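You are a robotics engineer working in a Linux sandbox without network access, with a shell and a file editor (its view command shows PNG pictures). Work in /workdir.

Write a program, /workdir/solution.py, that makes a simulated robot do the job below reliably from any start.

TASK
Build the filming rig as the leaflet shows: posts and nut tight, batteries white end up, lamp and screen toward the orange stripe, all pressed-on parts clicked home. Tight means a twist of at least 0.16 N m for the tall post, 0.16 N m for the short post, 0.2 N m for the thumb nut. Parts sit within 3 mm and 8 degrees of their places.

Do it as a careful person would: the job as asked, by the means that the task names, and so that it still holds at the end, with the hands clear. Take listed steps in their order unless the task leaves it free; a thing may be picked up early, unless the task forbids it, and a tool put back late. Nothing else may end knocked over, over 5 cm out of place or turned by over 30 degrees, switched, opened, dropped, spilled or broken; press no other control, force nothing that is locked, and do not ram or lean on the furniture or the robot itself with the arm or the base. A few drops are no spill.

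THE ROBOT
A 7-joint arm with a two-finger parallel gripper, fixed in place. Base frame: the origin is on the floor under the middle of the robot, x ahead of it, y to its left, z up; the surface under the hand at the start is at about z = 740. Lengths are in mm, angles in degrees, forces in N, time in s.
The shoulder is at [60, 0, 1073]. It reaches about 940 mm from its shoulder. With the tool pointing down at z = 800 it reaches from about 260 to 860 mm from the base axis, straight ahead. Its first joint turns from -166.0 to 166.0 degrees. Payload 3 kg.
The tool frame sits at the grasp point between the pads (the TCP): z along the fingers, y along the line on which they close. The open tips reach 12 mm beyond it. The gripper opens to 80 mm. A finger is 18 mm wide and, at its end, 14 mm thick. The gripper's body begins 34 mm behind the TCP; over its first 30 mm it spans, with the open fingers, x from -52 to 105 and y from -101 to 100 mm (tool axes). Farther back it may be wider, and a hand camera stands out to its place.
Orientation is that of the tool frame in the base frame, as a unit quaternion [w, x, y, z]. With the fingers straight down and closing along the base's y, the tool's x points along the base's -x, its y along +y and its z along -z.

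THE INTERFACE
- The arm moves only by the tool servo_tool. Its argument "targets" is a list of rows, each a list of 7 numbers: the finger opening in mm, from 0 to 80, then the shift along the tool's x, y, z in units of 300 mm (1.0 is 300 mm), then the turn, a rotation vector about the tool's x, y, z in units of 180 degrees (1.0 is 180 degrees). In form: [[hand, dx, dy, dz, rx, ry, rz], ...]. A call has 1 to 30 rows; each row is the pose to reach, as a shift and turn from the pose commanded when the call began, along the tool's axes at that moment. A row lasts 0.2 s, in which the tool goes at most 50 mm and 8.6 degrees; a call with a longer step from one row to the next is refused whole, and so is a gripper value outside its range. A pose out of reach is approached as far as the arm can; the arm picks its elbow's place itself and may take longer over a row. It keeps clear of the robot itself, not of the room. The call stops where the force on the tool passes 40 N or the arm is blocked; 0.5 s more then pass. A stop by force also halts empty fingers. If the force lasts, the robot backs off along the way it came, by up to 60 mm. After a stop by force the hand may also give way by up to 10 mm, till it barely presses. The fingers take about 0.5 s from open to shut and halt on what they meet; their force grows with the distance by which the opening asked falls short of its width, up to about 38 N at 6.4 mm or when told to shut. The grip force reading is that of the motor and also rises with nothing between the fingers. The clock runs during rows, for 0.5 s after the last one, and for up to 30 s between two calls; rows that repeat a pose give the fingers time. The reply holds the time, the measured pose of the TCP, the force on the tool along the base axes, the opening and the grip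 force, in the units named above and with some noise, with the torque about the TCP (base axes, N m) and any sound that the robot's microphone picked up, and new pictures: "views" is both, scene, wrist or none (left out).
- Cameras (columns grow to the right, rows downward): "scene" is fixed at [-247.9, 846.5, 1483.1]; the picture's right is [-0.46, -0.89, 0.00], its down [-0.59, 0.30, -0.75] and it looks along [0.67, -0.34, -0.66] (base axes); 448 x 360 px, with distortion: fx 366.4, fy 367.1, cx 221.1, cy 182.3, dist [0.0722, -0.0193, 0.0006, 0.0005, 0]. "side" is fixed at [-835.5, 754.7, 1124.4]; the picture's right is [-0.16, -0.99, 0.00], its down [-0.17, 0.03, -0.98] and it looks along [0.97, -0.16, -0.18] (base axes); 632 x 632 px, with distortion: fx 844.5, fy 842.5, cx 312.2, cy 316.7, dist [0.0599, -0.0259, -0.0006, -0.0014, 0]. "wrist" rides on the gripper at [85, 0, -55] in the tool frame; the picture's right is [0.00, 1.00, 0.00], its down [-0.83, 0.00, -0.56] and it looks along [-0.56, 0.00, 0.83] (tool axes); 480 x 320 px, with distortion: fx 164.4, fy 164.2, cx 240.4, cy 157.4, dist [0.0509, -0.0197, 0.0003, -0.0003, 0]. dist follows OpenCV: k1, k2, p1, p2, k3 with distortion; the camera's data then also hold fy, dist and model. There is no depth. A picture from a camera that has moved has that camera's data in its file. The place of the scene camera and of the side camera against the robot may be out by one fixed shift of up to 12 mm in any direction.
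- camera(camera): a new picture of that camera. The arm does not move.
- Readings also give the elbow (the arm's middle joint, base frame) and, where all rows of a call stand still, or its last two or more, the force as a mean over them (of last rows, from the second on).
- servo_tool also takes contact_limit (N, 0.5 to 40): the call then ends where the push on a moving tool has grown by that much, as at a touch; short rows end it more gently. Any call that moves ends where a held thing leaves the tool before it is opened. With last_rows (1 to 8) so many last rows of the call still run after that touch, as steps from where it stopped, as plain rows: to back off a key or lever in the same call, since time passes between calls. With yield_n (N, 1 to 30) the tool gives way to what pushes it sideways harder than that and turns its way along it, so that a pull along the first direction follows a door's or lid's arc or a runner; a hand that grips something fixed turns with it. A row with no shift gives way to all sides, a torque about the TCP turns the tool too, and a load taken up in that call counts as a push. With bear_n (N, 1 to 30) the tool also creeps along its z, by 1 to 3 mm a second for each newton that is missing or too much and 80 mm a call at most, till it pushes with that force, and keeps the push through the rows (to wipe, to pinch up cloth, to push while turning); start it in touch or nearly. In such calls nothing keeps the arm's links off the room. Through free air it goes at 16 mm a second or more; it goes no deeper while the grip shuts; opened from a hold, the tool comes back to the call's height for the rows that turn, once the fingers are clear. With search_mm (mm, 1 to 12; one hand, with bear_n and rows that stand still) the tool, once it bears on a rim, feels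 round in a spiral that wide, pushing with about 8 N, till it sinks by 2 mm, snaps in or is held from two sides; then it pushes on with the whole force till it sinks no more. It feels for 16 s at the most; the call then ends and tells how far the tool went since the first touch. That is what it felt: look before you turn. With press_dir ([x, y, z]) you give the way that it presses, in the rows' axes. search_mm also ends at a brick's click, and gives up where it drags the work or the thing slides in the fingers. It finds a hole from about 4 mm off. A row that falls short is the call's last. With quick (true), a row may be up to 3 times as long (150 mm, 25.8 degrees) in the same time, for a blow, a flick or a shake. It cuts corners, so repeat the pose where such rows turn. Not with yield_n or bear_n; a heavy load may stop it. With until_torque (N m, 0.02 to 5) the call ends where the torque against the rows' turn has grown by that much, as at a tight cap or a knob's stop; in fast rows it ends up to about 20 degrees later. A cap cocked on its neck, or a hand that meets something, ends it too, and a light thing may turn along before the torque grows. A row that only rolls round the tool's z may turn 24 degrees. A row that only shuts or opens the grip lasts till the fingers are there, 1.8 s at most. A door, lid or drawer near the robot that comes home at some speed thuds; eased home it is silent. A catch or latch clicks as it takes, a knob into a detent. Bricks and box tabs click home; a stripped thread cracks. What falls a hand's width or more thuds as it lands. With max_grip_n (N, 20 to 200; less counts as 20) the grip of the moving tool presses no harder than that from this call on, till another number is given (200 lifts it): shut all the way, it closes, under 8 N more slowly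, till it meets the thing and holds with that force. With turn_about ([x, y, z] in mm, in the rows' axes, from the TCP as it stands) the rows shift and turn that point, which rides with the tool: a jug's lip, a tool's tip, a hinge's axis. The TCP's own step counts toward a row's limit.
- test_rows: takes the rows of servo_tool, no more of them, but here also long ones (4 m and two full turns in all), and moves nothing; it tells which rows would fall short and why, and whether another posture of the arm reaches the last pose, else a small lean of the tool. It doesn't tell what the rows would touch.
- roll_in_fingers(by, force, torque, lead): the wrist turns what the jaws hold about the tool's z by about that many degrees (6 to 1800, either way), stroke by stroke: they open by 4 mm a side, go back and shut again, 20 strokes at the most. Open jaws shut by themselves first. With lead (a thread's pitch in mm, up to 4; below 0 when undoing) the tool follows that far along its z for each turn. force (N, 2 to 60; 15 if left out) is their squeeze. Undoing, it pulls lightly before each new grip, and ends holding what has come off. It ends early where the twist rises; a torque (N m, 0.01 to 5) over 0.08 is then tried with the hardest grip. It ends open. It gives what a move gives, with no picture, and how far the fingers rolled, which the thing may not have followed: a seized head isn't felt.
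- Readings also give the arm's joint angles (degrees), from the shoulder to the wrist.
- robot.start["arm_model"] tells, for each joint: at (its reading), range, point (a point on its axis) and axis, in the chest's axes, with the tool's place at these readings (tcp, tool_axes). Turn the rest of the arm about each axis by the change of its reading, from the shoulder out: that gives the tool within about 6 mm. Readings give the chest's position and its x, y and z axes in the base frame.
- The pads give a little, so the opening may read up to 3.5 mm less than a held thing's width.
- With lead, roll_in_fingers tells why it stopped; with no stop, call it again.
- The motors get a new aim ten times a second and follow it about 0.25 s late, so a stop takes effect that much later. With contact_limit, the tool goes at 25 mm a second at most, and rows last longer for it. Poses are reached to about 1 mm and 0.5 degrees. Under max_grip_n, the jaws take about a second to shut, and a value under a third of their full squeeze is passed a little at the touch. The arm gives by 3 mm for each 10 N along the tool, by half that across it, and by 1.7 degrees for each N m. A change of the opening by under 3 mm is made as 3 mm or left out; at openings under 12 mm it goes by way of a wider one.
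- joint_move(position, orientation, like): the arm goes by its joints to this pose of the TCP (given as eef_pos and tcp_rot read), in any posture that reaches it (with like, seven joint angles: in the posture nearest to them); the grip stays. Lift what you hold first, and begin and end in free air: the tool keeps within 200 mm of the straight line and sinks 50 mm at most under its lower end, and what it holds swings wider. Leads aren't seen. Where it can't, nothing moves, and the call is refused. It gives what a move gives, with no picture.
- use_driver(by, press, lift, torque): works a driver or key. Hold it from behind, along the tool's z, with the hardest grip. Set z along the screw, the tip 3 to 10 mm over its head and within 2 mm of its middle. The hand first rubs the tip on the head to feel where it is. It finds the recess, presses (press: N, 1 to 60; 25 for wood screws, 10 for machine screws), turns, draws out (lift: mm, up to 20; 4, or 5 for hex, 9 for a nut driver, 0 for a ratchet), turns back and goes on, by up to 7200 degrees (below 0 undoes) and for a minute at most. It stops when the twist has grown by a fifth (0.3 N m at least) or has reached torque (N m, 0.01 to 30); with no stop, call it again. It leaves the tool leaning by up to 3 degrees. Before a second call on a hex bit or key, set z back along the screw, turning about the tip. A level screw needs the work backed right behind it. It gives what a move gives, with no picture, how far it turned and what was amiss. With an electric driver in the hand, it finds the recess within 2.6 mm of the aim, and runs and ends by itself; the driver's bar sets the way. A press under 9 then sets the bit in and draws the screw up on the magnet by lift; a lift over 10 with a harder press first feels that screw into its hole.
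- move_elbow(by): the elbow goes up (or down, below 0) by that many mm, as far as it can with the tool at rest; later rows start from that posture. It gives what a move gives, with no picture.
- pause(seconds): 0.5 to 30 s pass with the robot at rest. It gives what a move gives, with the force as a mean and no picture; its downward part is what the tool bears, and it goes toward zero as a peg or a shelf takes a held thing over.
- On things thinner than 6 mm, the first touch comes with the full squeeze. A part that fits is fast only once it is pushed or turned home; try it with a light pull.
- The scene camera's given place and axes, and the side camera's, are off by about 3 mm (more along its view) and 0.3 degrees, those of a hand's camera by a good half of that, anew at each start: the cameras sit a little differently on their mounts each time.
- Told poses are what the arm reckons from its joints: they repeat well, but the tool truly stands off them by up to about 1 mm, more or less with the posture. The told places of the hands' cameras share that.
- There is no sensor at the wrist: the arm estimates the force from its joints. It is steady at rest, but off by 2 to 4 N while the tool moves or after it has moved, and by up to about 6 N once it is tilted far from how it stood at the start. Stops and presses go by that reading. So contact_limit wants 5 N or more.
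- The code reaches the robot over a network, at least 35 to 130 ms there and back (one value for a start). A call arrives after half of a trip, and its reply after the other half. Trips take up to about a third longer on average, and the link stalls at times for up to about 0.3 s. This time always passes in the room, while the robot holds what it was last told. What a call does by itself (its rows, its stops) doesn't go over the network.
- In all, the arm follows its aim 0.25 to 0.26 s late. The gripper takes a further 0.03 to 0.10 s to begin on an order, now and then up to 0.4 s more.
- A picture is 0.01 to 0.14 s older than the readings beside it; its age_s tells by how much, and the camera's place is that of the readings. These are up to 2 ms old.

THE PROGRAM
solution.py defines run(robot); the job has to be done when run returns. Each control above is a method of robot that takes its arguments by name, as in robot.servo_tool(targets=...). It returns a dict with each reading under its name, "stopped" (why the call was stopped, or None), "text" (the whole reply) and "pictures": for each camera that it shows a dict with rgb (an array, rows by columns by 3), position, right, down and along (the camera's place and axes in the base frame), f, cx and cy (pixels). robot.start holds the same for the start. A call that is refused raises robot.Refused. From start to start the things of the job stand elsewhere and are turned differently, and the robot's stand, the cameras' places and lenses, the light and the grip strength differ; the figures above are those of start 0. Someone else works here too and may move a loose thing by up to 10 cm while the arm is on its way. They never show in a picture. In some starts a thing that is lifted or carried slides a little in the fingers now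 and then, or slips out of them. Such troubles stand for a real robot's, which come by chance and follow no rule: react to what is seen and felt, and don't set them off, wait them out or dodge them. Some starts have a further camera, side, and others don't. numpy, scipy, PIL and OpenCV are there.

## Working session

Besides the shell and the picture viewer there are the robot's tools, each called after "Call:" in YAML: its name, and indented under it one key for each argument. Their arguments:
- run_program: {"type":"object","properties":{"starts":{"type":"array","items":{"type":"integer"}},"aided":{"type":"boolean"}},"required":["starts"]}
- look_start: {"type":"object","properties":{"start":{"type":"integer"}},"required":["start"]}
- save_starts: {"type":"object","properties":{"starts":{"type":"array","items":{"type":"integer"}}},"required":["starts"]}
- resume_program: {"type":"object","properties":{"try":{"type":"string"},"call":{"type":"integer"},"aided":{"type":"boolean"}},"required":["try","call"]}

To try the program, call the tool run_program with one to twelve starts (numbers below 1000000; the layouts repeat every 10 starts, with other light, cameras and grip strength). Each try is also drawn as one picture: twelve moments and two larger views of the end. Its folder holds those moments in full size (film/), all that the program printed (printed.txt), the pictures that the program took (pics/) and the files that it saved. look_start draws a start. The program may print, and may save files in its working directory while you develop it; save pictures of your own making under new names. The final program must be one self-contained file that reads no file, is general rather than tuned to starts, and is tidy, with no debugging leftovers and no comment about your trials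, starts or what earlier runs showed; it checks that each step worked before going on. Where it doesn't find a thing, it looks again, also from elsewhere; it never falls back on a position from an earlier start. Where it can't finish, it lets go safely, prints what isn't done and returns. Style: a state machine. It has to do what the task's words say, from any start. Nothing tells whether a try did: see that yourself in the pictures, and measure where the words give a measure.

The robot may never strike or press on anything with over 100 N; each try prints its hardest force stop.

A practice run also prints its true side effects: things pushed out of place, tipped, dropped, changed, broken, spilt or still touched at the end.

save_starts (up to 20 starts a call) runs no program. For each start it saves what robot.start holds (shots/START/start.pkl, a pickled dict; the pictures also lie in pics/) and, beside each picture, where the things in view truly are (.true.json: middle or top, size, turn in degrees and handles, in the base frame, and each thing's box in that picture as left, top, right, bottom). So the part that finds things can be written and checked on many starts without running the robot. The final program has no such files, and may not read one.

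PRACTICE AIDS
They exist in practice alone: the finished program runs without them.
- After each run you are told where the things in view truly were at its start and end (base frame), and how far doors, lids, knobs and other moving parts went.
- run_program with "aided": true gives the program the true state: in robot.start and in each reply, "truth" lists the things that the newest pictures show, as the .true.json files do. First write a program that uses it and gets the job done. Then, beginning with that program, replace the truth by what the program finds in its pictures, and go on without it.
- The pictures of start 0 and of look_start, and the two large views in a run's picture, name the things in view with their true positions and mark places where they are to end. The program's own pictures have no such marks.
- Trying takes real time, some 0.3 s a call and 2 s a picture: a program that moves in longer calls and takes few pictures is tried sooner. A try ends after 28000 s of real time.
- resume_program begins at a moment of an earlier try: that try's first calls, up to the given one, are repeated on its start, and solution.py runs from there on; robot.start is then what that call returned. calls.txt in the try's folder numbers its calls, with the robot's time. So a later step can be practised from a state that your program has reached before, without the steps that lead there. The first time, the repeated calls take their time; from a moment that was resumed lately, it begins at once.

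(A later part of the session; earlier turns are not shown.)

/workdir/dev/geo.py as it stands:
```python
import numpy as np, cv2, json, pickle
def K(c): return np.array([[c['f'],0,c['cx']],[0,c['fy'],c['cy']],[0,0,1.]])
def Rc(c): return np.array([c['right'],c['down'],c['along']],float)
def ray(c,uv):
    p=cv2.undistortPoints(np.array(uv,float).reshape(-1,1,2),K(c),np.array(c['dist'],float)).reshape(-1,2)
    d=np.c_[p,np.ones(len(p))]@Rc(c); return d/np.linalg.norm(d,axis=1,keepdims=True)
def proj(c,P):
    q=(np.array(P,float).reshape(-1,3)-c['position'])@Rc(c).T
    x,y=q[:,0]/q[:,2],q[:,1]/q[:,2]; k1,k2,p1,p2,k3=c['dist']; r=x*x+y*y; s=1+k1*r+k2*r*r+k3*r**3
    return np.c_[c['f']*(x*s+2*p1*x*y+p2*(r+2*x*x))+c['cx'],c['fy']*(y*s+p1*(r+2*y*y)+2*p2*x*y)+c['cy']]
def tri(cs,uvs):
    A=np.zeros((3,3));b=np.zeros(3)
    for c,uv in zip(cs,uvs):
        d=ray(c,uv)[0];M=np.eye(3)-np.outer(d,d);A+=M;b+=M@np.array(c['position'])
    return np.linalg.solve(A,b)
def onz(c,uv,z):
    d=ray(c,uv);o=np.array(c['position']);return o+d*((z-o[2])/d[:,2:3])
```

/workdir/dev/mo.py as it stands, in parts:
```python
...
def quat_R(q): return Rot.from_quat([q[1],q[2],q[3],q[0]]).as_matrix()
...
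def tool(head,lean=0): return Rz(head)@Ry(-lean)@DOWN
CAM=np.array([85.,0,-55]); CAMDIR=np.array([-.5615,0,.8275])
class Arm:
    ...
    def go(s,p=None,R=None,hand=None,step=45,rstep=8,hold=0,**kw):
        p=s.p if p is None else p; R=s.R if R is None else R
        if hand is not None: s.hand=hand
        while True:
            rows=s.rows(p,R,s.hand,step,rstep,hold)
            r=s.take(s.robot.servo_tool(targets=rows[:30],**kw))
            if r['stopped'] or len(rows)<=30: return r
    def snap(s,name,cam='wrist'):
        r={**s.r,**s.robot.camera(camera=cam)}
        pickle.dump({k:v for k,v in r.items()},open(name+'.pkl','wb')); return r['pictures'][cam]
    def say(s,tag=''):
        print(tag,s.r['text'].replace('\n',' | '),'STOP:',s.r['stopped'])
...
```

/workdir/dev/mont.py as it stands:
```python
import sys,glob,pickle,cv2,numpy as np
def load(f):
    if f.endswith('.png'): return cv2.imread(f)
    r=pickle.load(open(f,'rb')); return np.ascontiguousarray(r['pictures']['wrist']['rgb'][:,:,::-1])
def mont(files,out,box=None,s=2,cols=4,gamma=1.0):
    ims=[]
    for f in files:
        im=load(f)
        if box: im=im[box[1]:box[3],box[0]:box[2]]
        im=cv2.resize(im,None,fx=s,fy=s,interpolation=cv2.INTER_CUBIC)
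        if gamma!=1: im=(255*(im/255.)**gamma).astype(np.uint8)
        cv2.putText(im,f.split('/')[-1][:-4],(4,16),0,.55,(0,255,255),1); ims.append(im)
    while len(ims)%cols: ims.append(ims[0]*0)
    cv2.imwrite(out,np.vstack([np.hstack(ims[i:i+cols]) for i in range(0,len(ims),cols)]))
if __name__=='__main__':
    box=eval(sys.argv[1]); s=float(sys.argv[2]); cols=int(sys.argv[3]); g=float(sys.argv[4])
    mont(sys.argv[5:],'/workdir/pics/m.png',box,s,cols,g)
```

View /workdir/pics/m1.png

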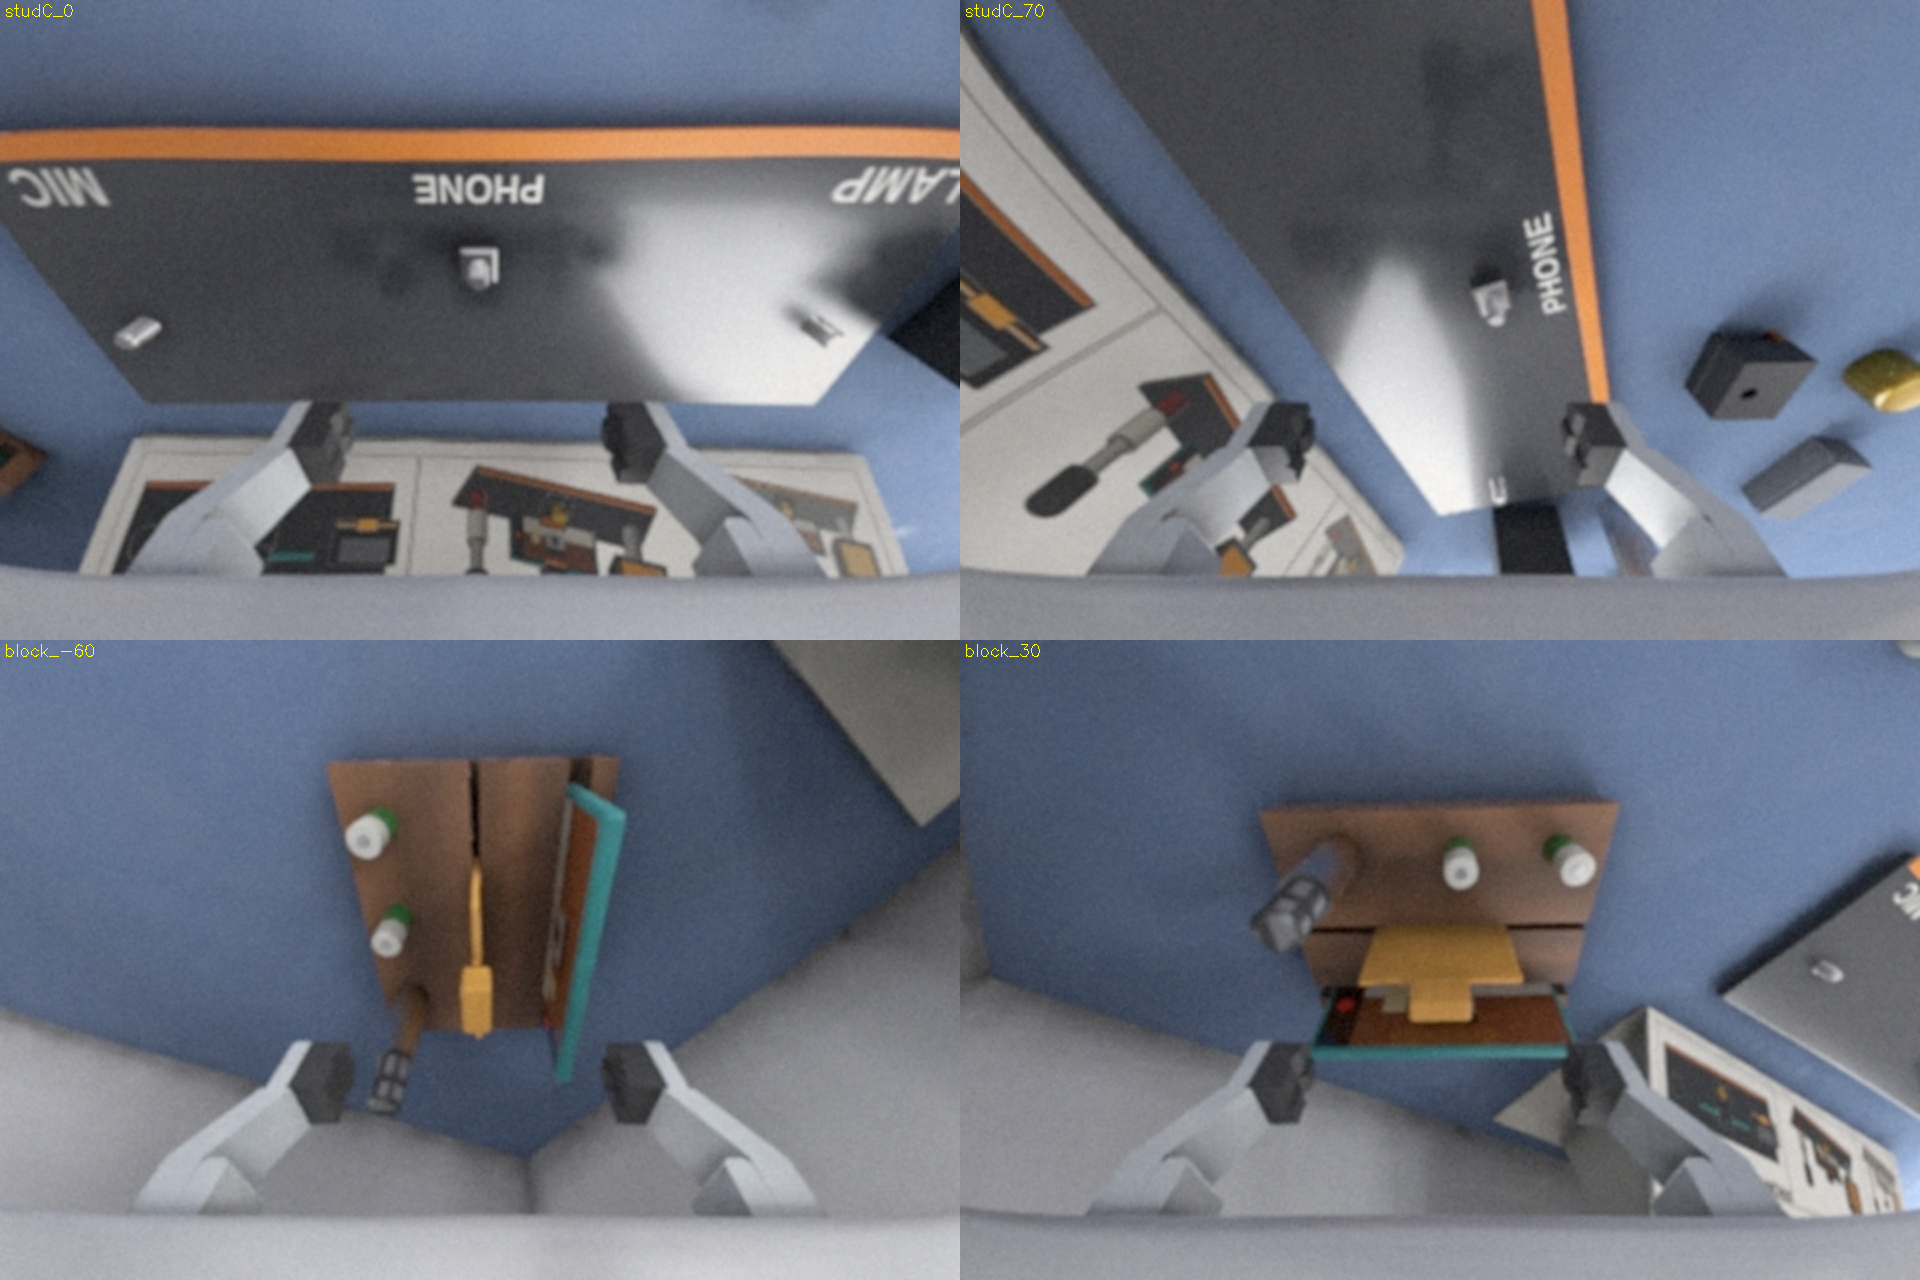

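View /workdir/pics/m.png

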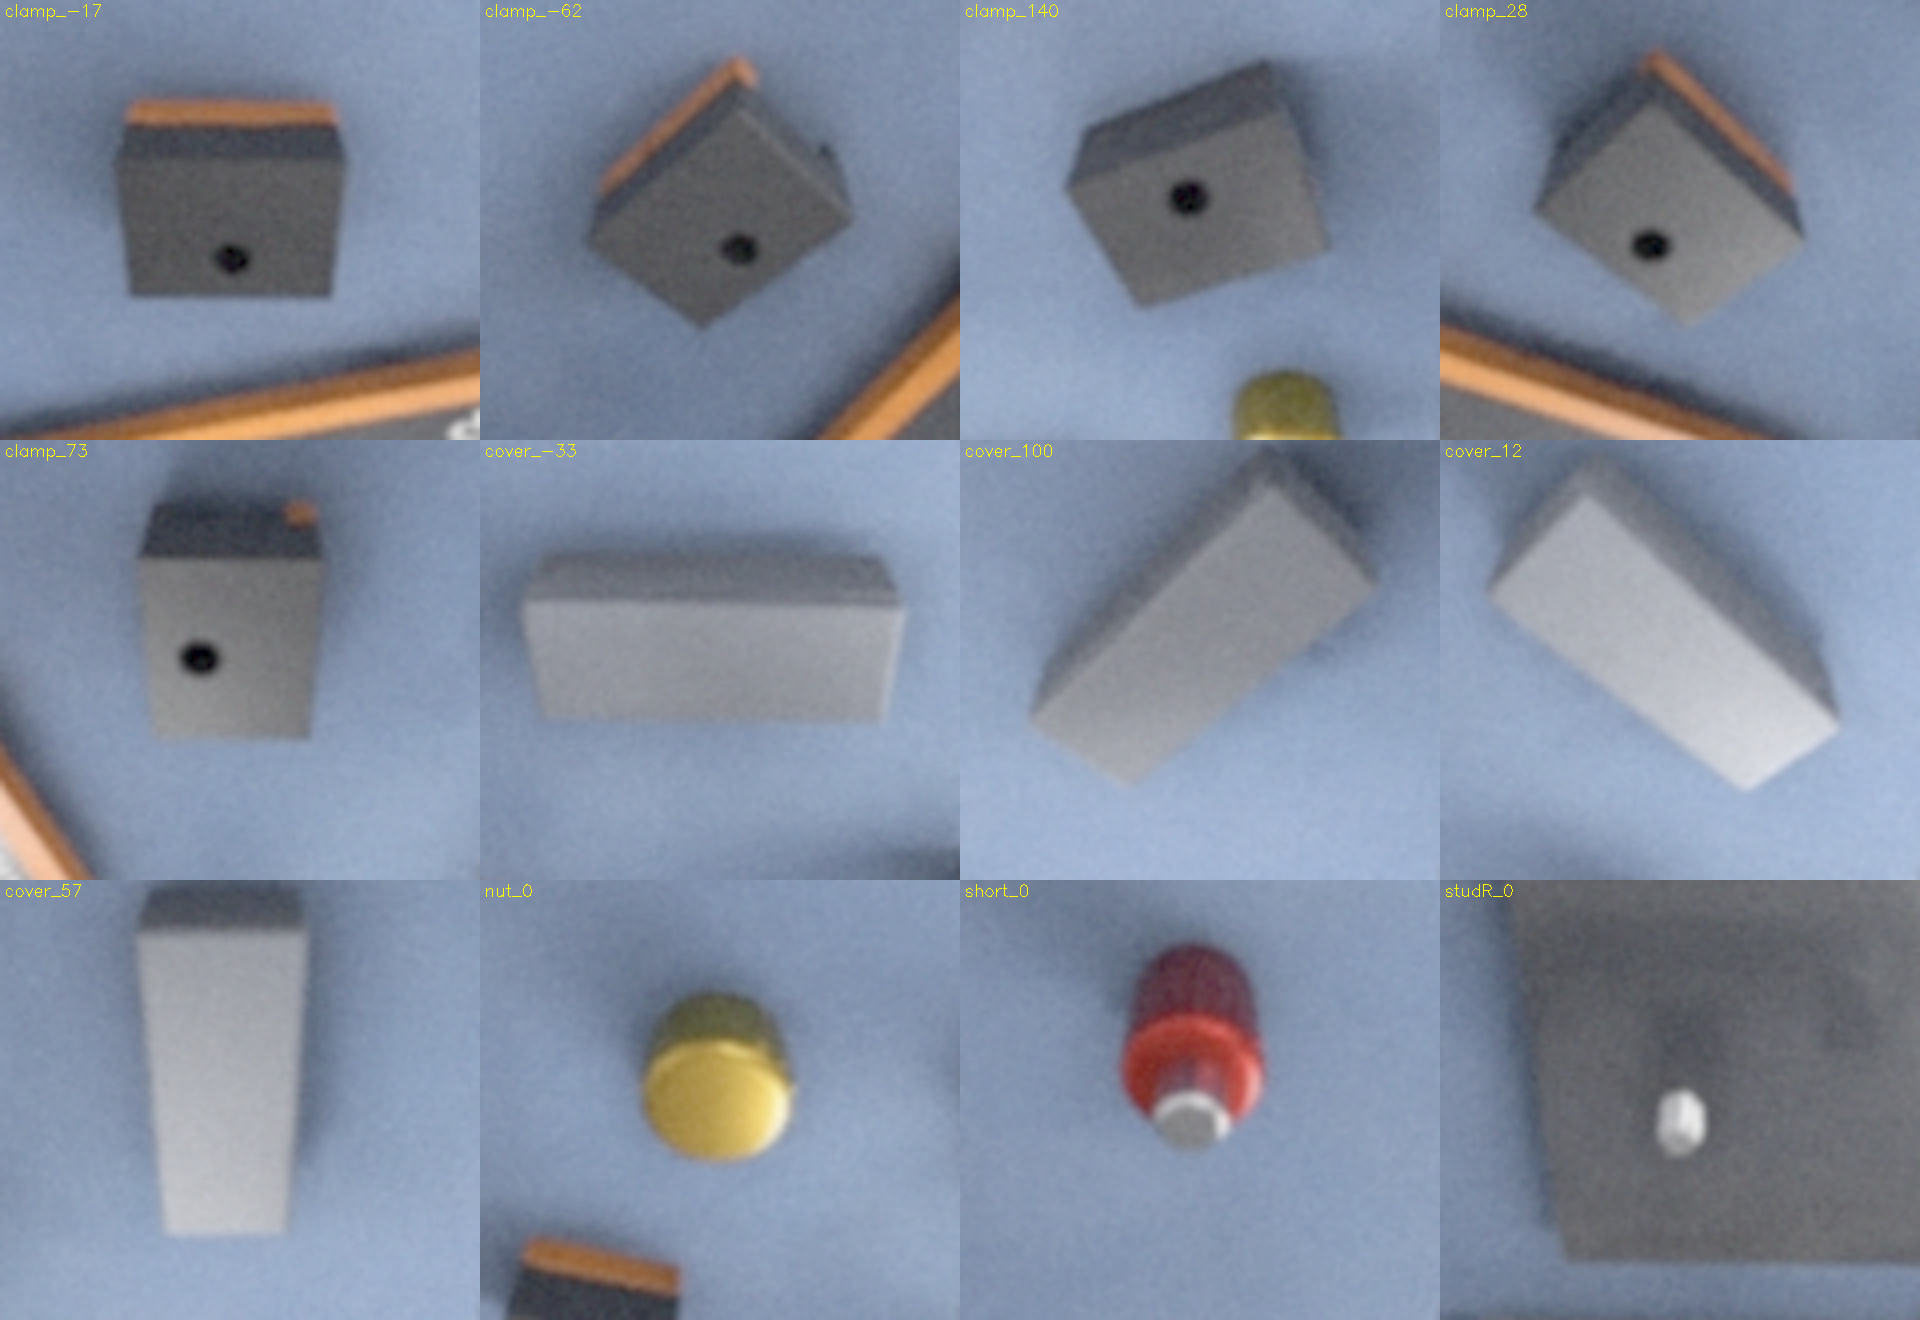

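```bash
cd /workdir; d=runs/006_start7; python3 dev/mont.py "(160,80,320,230)" 3 4 0.6 $d/lamp_*.pkl $d/cradle_*.pkl $d/holder_0.pkl $d/wind_0.pkl $d/tall_0.pkl $d/tall_60.pkl
```

```text
(no output)
```

View /workdir/pics/m.png

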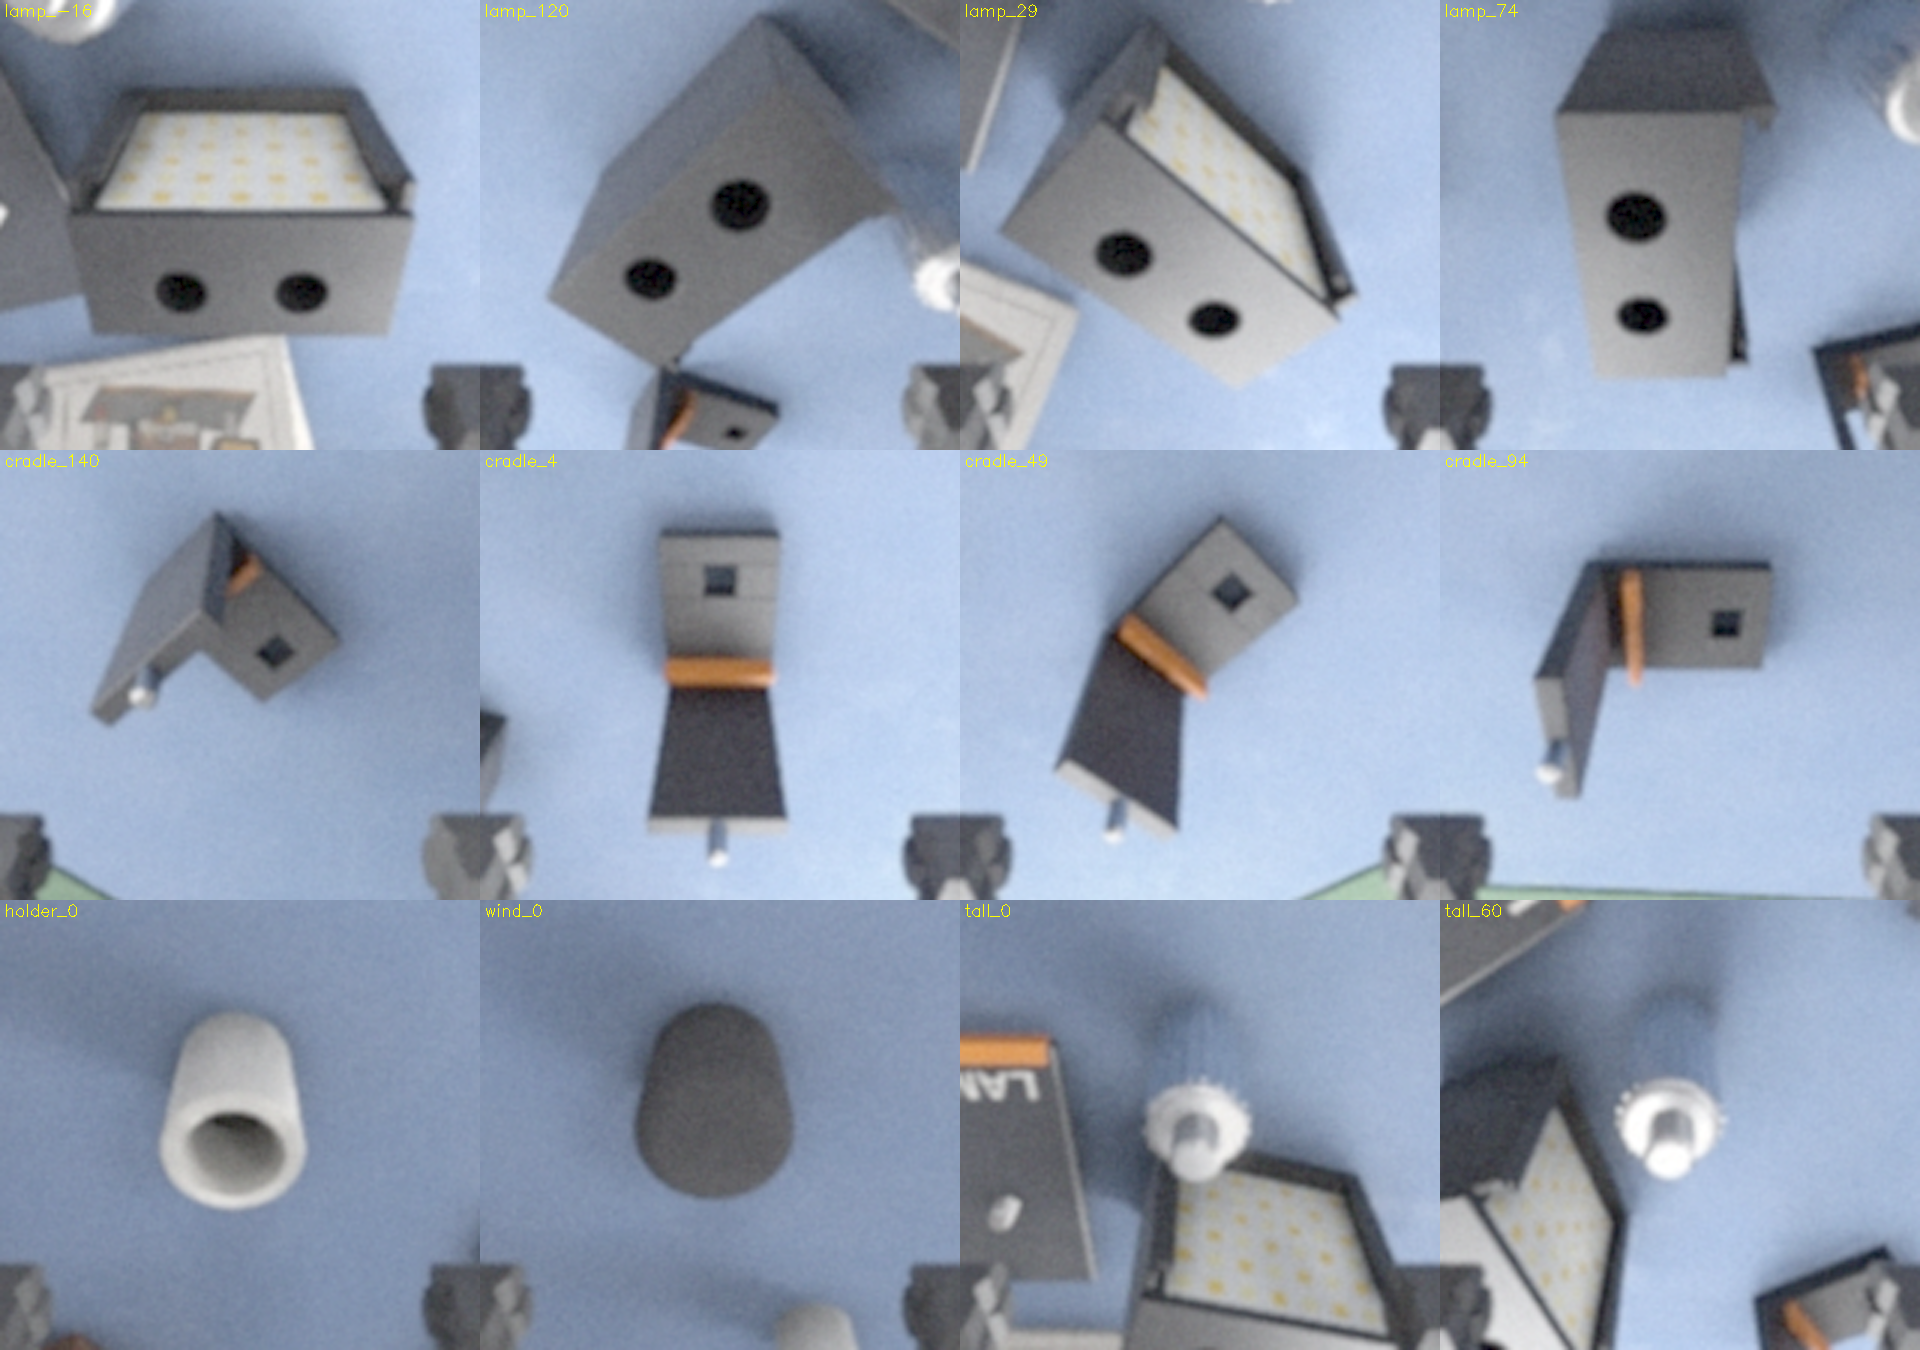

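```bash
cd /workdir; cat > solution.py <<'E'
import sys,os,time; sys.path.insert(0,'/workdir/dev')
from mo import *
def run(robot):
    a=Arm(robot)
    def st(tag): print(tag,a.r['eef_pos'],a.r['contact_force'],a.r['moment'],a.r['width'],a.r['gripper_force'],a.r['joint angles'],a.r['stopped'])
    a.go([600,-50,900],tool(0),0)
    for lean,z in ((0,800),(0,900),(15,800),(30,800),(45,800),(55,800)):
        R=tool(-4,lean)
        d=a.R.T@(np.array([1060,-70,z])-a.p); v=Rot.from_matrix(a.R.T@R).as_rotvec(degrees=True)
        print(lean,z,robot.test_rows(targets=[[0,*(d/300),*(v/180)]])['text'])
    # table touch
    a.go([560,60,770],tool(0),0); a.go([560,60,740],contact_limit=6); st('table')
    a.go([560,60,770]); a.go([640,80,780]); a.go([640,80,750],contact_limit=6); st('plate top')
    a.go([640,80,790]); a.go([603,80,790]); a.go([603,80,750],contact_limit=6); st('stripe top')
    a.go([603,80,790]); a.go([660,-45,790]); a.go([660,-45,755]);st('beside')
    a.go([660,-15,755],contact_limit=25); st('push plate')
    a.go([660,-45,755]); a.go([660,-45,860])
    u=np.array([np.cos(np.radians(31)),np.sin(np.radians(31)),0]); c=np.array([763,-219,762.])
    a.go(c-u*95+[0,0,100],tool(31)); a.go(c-u*95); st('beside block')
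    a.go(c-u*60,contact_limit=25); st('push block')
    a.go(c-u*95);a.go(c-u*95+[0,0,150])
    a.go([600,-50,1000],tool(0))
    for lean in (0,30):
        a.go([600,-300,1000],tool(-30,lean)); a.go([60+950*.866,-950*.5,1000]); st('stretch %d'%lean); print(np.hypot(a.p[0]-60,a.p[1]))
        a.go([600,-300,1000]); st('back')
    a.go([400,0,1000],tool(0))
E
```

```text
(no output)
```

Call:
run_program:
  starts: [7]
  aided: true

```text
start 7: the program ran to its end; ended at 43 s after 34 calls; force stops 1, the hardest at 40 N; side effects: none; picture: runs/007_start7/film.png
truly, at the start (base frame, mm): rig plate middle [660.0, 150.0, 757.0], turned -90.0 degrees; phone cradle middle [604.0, 525.0, 788.0], turned -86.0 degrees; smartphone middle [804.0, -194.0, 781.0], turned -59.0 degrees; microphone middle [751.0, -285.0, 795.0], turned -59.0 degrees; lamp filter middle [763.0, -219.0, 790.0], turned -59.0 degrees; battery middle [694.0, -191.0, 770.0], turned -59.0 degrees; battery middle [720.0, -233.0, 770.0], turned -59.0 degrees; tall post middle [602.0, 363.0, 776.0], turned 99.0 degrees; short post middle [386.0, 18.0, 764.0], turned 84.0 degrees; thumb nut middle [475.0, 265.0, 749.0], turned 78.0 degrees; video lamp middle [675.0, 383.0, 777.0], turned -106.0 degrees; battery cover middle [497.0, 347.0, 749.0], turned -123.0 degrees; top clamp middle [542.0, 236.0, 751.0], turned -107.0 degrees; microphone holder middle [536.0, -109.0, 762.0], turned -85.0 degrees; windscreen middle [410.0, -151.0, 762.0], turned -70.0 degrees; parts block middle [763.0, -219.0, 752.0], turned -59.0 degrees
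truly, at the end (base frame, mm): rig plate middle [660.0, 155.0, 757.0], turned -90.0 degrees; phone cradle middle [604.0, 525.0, 788.0], turned -86.0 degrees; smartphone middle [817.0, -187.0, 781.0], turned -59.0 degrees; microphone middle [763.0, -278.0, 795.0], turned -59.0 degrees; lamp filter middle [775.0, -212.0, 790.0], turned -59.0 degrees; battery middle [706.0, -184.0, 770.0], turned -59.0 degrees; battery middle [732.0, -226.0, 770.0], turned -59.0 degrees; tall post middle [602.0, 363.0, 776.0], turned 99.0 degrees; short post middle [386.0, 18.0, 764.0], turned 84.0 degrees; thumb nut middle [475.0, 265.0, 749.0], turned 78.0 degrees; video lamp middle [675.0, 383.0, 777.0], turned -106.0 degrees; battery cover middle [497.0, 347.0, 749.0], turned -123.0 degrees; top clamp middle [542.0, 236.0, 751.0], turned -107.0 degrees; microphone holder middle [536.0, -109.0, 762.0], turned -85.0 degrees; windscreen middle [410.0, -151.0, 762.0], turned -70.0 degrees
s; no clear posture reaches the last pose from here)
30 800 would fall short: row 1 (row 1: the arm is stretched; short by 133.0 mm and 8.0 degrees; no clear posture reaches the last pose from here)
45 800 would fall short: row 1 (row 1: the arm is stretched; short by 107.0 mm and 10.0 degrees; no clear posture reaches the last pose from here)
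55 800 would fall short: row 1 (row 1: the arm is stretched; short by 98.0 mm and 11.0 degrees; no clear posture reaches the last pose from here)
table [560.7, 59.7, 752.5] [-1.9, -1.3, 0.5] [0.23, -0.16, 0.08] 0.0 26.3 [10.7, 30.2, -3.1, 133.6, 5.8, 16.3, 2.3] stopped in row 1: the force on the tool changed by as much as was asked; the commanded pose now lies on the row's line, as far along as the tool got
plate top [640.7, 80.1, 763.6] [0.0, 0.3, -0.4] [0.01, 0.03, 0.22] 0.0 26.8 [11.6, 36.5, -3.5, 117.3, 4.9, 26.3, 4.2] stopped in row 1: the force on the tool changed by as much as was asked; the commanded pose now lies on the row's line, as far along as the tool got
stripe top [602.5, 79.7, 764.1] [-1.2, -0.1, 0.1] [-0.02, 0.07, 0.07] 0.0 26.7 [12.1, 32.5, -3.3, 125.4, 4.9, 22.2, 4.7] stopped in row 1: the force on the tool changed by as much as was asked; the commanded pose now lies on the row's line, as far along as the tool got
beside [660.7, -45.0, 755.2] [-0.3, 0.1, -0.6] [-0.14, 0.02, 0.0] 0.0 26.9 [-0.2, 39.4, -3.9, 113.2, 5.6, 27.3, -8.3] None
push plate [659.8, -23.8, 755.4] [-5.6, -18.2, 10.7] [0.21, -0.4, -0.07] 0.0 25.6 [2.2, 39.2, -4.2, 113.9, 5.3, 26.8, -5.5] None
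beside block [682.3, -267.0, 761.8] [-1.0, -0.5, -0.5] [0.15, 0.04, 0.13] 0.0 26.6 [-21.5, 48.0, -1.8, 94.5, 2.0, 37.7, -55.2] None
push block [710.5, -250.3, 762.5] [-2.1, -1.5, -0.3] [0.22, -0.17, -0.1] 0.0 27.0 [-19.6, 50.9, -1.6, 88.6, 1.8, 40.6, -52.9] None
stretch 0 [750.7, -392.6, 1000.9] [-0.1, -0.6, -0.4] [-0.17, 0.01, -0.04] 0.0 26.5 [-26.8, 63.6, -9.3, 28.8, 8.3, 87.9, -1.1] None
794.4817493183843
back [600.2, -299.4, 1000.4] [-1.0, -2.2, -0.4] [0.41, 0.06, -0.08] 0.0 26.5 [-18.2, 16.1, -11.6, 108.3, 3.8, 55.9, -1.3] None
stretch 30 [797.3, -419.0, 1000.0] [-0.7, 0.2, 0.3] [-0.21, -0.09, -0.02] 0.0 0.0 [-23.8, 47.5, -8.5, 68.1, 8.4, 35.7, -3.0] stopped in row 7: the force on the tool passed its limit at 40 N (the readings are from after the stop); the commanded pose is now the measured one
848.0402643742807
back [598.9, -301.8, 999.9] [-2.2, -1.0, 0.1] [0.05, -0.15, -0.11] 0.0 0.0 [-17.7, 8.3, -11.2, 130.9, 4.9, 11.9, -2.7] None
```

```bash
cd /workdir; python3 -c "
import pickle
s=pickle.load(open('shots/7/start.pkl','rb'))['pictures']['side']; print({k:v for k,v in s.items() if k!='rgb'})"
cat > solution.py <<'E'
import sys,os,time; sys.path.insert(0,'/workdir/dev')
from mo import *
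def run(robot):
    a=Arm(robot)
    c=robot.start['pictures']['side']; o=c['position']; al=c['along']
    t=(950-o[2])/al[2]; print(o+al*t)
    p=np.array([330,480,985.]); h=np.degrees(np.arctan2(p[1]-o[1],p[0]-o[0])); print(h)
    a.go([450,200,1000],tool(0)); 
    a.go(p,tool(h),80,hold=2); a.snap('hand_a','side')
    a.go(p,tool(h+90),80,hold=2); a.snap('hand_b','side')
    a.go(p,tool(h+180),20,hold=3); a.snap('hand_c','side')
    a.go(p,tool(h+90),80)
    a.go([450,200,1000],tool(0)); 
    def view(name,c,head,lean,dist):
        R=tool(head,lean); p=np.array(c,float)-R@CAMDIR*dist-R@CAM
        a.go([a.p[0],a.p[1],max(a.p[2],890)])
        a.go([p[0],p[1],max(p[2],890)],R)
        a.go(p,R,hold=2)
        if np.linalg.norm(a.p-p)>3 or a.r['stopped']: a.say('short')
        a.snap(name)
    P=np.array([660,150,752.])
    for h,l,d in ((0,0,220),(0,25,260),(0,-25,220),(70,0,220),(-70,0,220),(70,20,220),(-70,20,220),(110,-15,220)):
        view('plate_%d_%d'%(h,l),P,h,l,d)
    view('blockl_0',[763,-219,800],31,25,190)
    view('blockl_1',[751,-285,820],0,25,125)
    view('blockl_2',[763,-219,815],-59,20,145)
    view('lampl_0',[665,400,805],-16,-25,135)
    view('lampl_1',[665,400,805],74,-25,135)
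    view('cradlel_0',[604,525,795],94,25,145)
    view('cradlel_1',[604,525,760],4,0,120) if 0 else None
    view('clampl_0',[542,236,752],73,20,120)
    view('shortl_0',[386,18,770],30,25,125)
    view('nutl_0',[475,265,752],0,20,120)
    view('holderl_0',[536,-109,770],0,-30,130)
    view('windl_0',[410,-151,770],-30,25,130)
    a.go([a.p[0],a.p[1],950])
E
```

```text
{'position': array([-198.4, 1161.1, 1167.7]), 'right': array([-0.7908, -0.6121,  0.    ]), 'down': array([-0.1314,  0.1698, -0.9767]), 'along': array([ 0.5979, -0.7723, -0.2147]), 'f': 844.5, 'cx': 312.2, 'cy': 316.7, 'fy': 842.5, 'dist': array([ 0.0599, -0.0259, -0.0006, -0.0014,  0.    ]), 'model': 'radial', 'age_s': 0.032}
```

Call:
run_program:
  starts: [7]
  aided: true

```text
start 7: the program ran to its end; ended at 114 s after 86 calls; force stops 0; side effects: none; picture: runs/008_start7/film.png
truly, at the start (base frame, mm): rig plate middle [660.0, 150.0, 757.0], turned -90.0 degrees; phone cradle middle [604.0, 525.0, 788.0], turned -86.0 degrees; smartphone middle [804.0, -194.0, 781.0], turned -59.0 degrees; microphone middle [751.0, -285.0, 795.0], turned -59.0 degrees; lamp filter middle [763.0, -219.0, 790.0], turned -59.0 degrees; battery middle [694.0, -191.0, 770.0], turned -59.0 degrees; battery middle [720.0, -233.0, 770.0], turned -59.0 degrees; tall post middle [602.0, 363.0, 776.0], turned 99.0 degrees; short post middle [386.0, 18.0, 764.0], turned 84.0 degrees; thumb nut middle [475.0, 265.0, 749.0], turned 78.0 degrees; video lamp middle [675.0, 383.0, 777.0], turned -106.0 degrees; battery cover middle [497.0, 347.0, 749.0], turned -123.0 degrees; top clamp middle [542.0, 236.0, 751.0], turned -107.0 degrees; microphone holder middle [536.0, -109.0, 762.0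], turned -85.0 degrees; windscreen middle [410.0, -151.0, 762.0], turned -70.0 degrees; parts block middle [763.0, -219.0, 752.0], turned -59.0 degrees
truly, at the end (base frame, mm): rig plate middle [660.0, 150.0, 757.0], turned -90.0 degrees; phone cradle middle [604.0, 525.0, 788.0], turned -86.0 degrees; smartphone middle [804.0, -194.0, 781.0], turned -59.0 degrees; microphone middle [751.0, -285.0, 795.0], turned -59.0 degrees; lamp filter middle [763.0, -219.0, 790.0], turned -59.0 degrees; battery middle [694.0, -191.0, 770.0], turned -59.0 degrees; battery middle [720.0, -233.0, 770.0], turned -59.0 degrees; tall post middle [602.0, 363.0, 776.0], turned 99.0 degrees; short post middle [386.0, 18.0, 764.0], turned 84.0 degrees; thumb nut middle [475.0, 265.0, 749.0], turned 78.0 degrees; video lamp middle [675.0, 383.0, 777.0], turned -106.0 degrees; battery cover middle [497.0, 347.0, 749.0], turned -123.0 degrees; top clamp middle [542.0, 236.0, 751.0], turned -107.0 degrees; microphone holder middle [536.0, -109.0, 762.0], turned -85.0 degrees; windscreen middle [410.0, -151.0, 762.0], turned -70.0 degrees; parts block middle [763.0, -219.0, 752.0], turned -59.0 degrees
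[407.85444807 378.00866325 950.        ]
-52.19555249120637
short time: 77.7 | eef_pos: [694.2, 384.4, 871.3] | tcp_rot: [-0.211, 0.141, 0.967, 0.029] | contact_force: [-2.0, 0.3, -1.0] | moment: [0.01, -0.12, 0.05] | width: 79.4 | gripper_force: 0.1 | joint angles: [28.1, 73.1, -5.6, 29.1, 21.6, 96.7, 41.2] | elbow: [351.0, 147.0, 1087.0] | out of reach, approached as far as the arm can: row 1 (row 1: the arm is stretched; short by 19.0 mm and 1.0 degrees) | joints allow a turn about the tool's z of: [70.0, -260.0] | chest position: [0.1, 0.0, 1072.9] | chest axes: [[1.0, 0.0, 0.0], [0.0, 1.0, 0.0], [0.0, 0.0, 1.0]] STOP: None
short time: 80.2 | eef_pos: [691.8, 384.3, 889.7] | tcp_rot: [-0.211, 0.128, 0.969, 0.027] | contact_force: [0.1, 1.0, -1.3] | moment: [-0.03, 0.09, -0.09] | width: 79.4 | gripper_force: 0.1 | joint angles: [27.3, 70.5, -2.1, 30.8, 18.0, 97.4, 40.7] | elbow: [351.0, 147.0, 1099.9] | out of reach, approached as far as the arm can: row 1 (row 1: the arm is stretched; short by 5.0 mm and 7.0 degrees) | joints allow a turn about the tool's z of: [80.0, -260.0] | chest position: [0.1, 0.0, 1072.9] | chest axes: [[1.0, 0.0, 0.0], [0.0, 1.0, 0.0], [0.0, 0.0, 1.0]] STOP: None
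```

```bash
cd /workdir; cat > dev/hand.py <<'E'
import sys;sys.path.insert(0,'dev')
from geo import *; from mo import *
ims=[]
for n,ax in (('a',1),('b',0),('c',1)):
    r=pickle.load(open('runs/008_start7/hand_%s.pkl'%n,'rb')); c=r['pictures']['side']; R=quat_R(r['tcp_rot']); p=np.array(r['eef_pos'])
    s=2.4
    u,v=np.meshgrid(np.arange(-135,135,1/s),np.arange(-250,30,1/s))
    L=np.zeros(u.shape+(3,));L[...,ax]=u;L[...,2]=v
    q=proj(c,L@R.T+p).reshape(u.shape+(2,)).astype(np.float32)
    im=cv2.remap(np.ascontiguousarray(c['rgb'][:,:,::-1]),q[...,0],q[...,1],cv2.INTER_CUBIC)
    for k in range(-120,130,20):
        for j in range(-240,30,20): cv2.circle(im,(int((k+135)*s),int((j+250)*s)),1,(0,0,255),-1)
        cv2.putText(im,str(k),(int((k+135)*s)-12,660),0,.4,(0,255,255))
    for j in range(-240,30,20): cv2.putText(im,str(j),(0,int((j+250)*s)+4),0,.4,(0,255,255))
    ims.append(im)
cv2.imwrite('pics/a.png',np.hstack(ims))
E
python3 dev/hand.py
```

```text
(no output)
```

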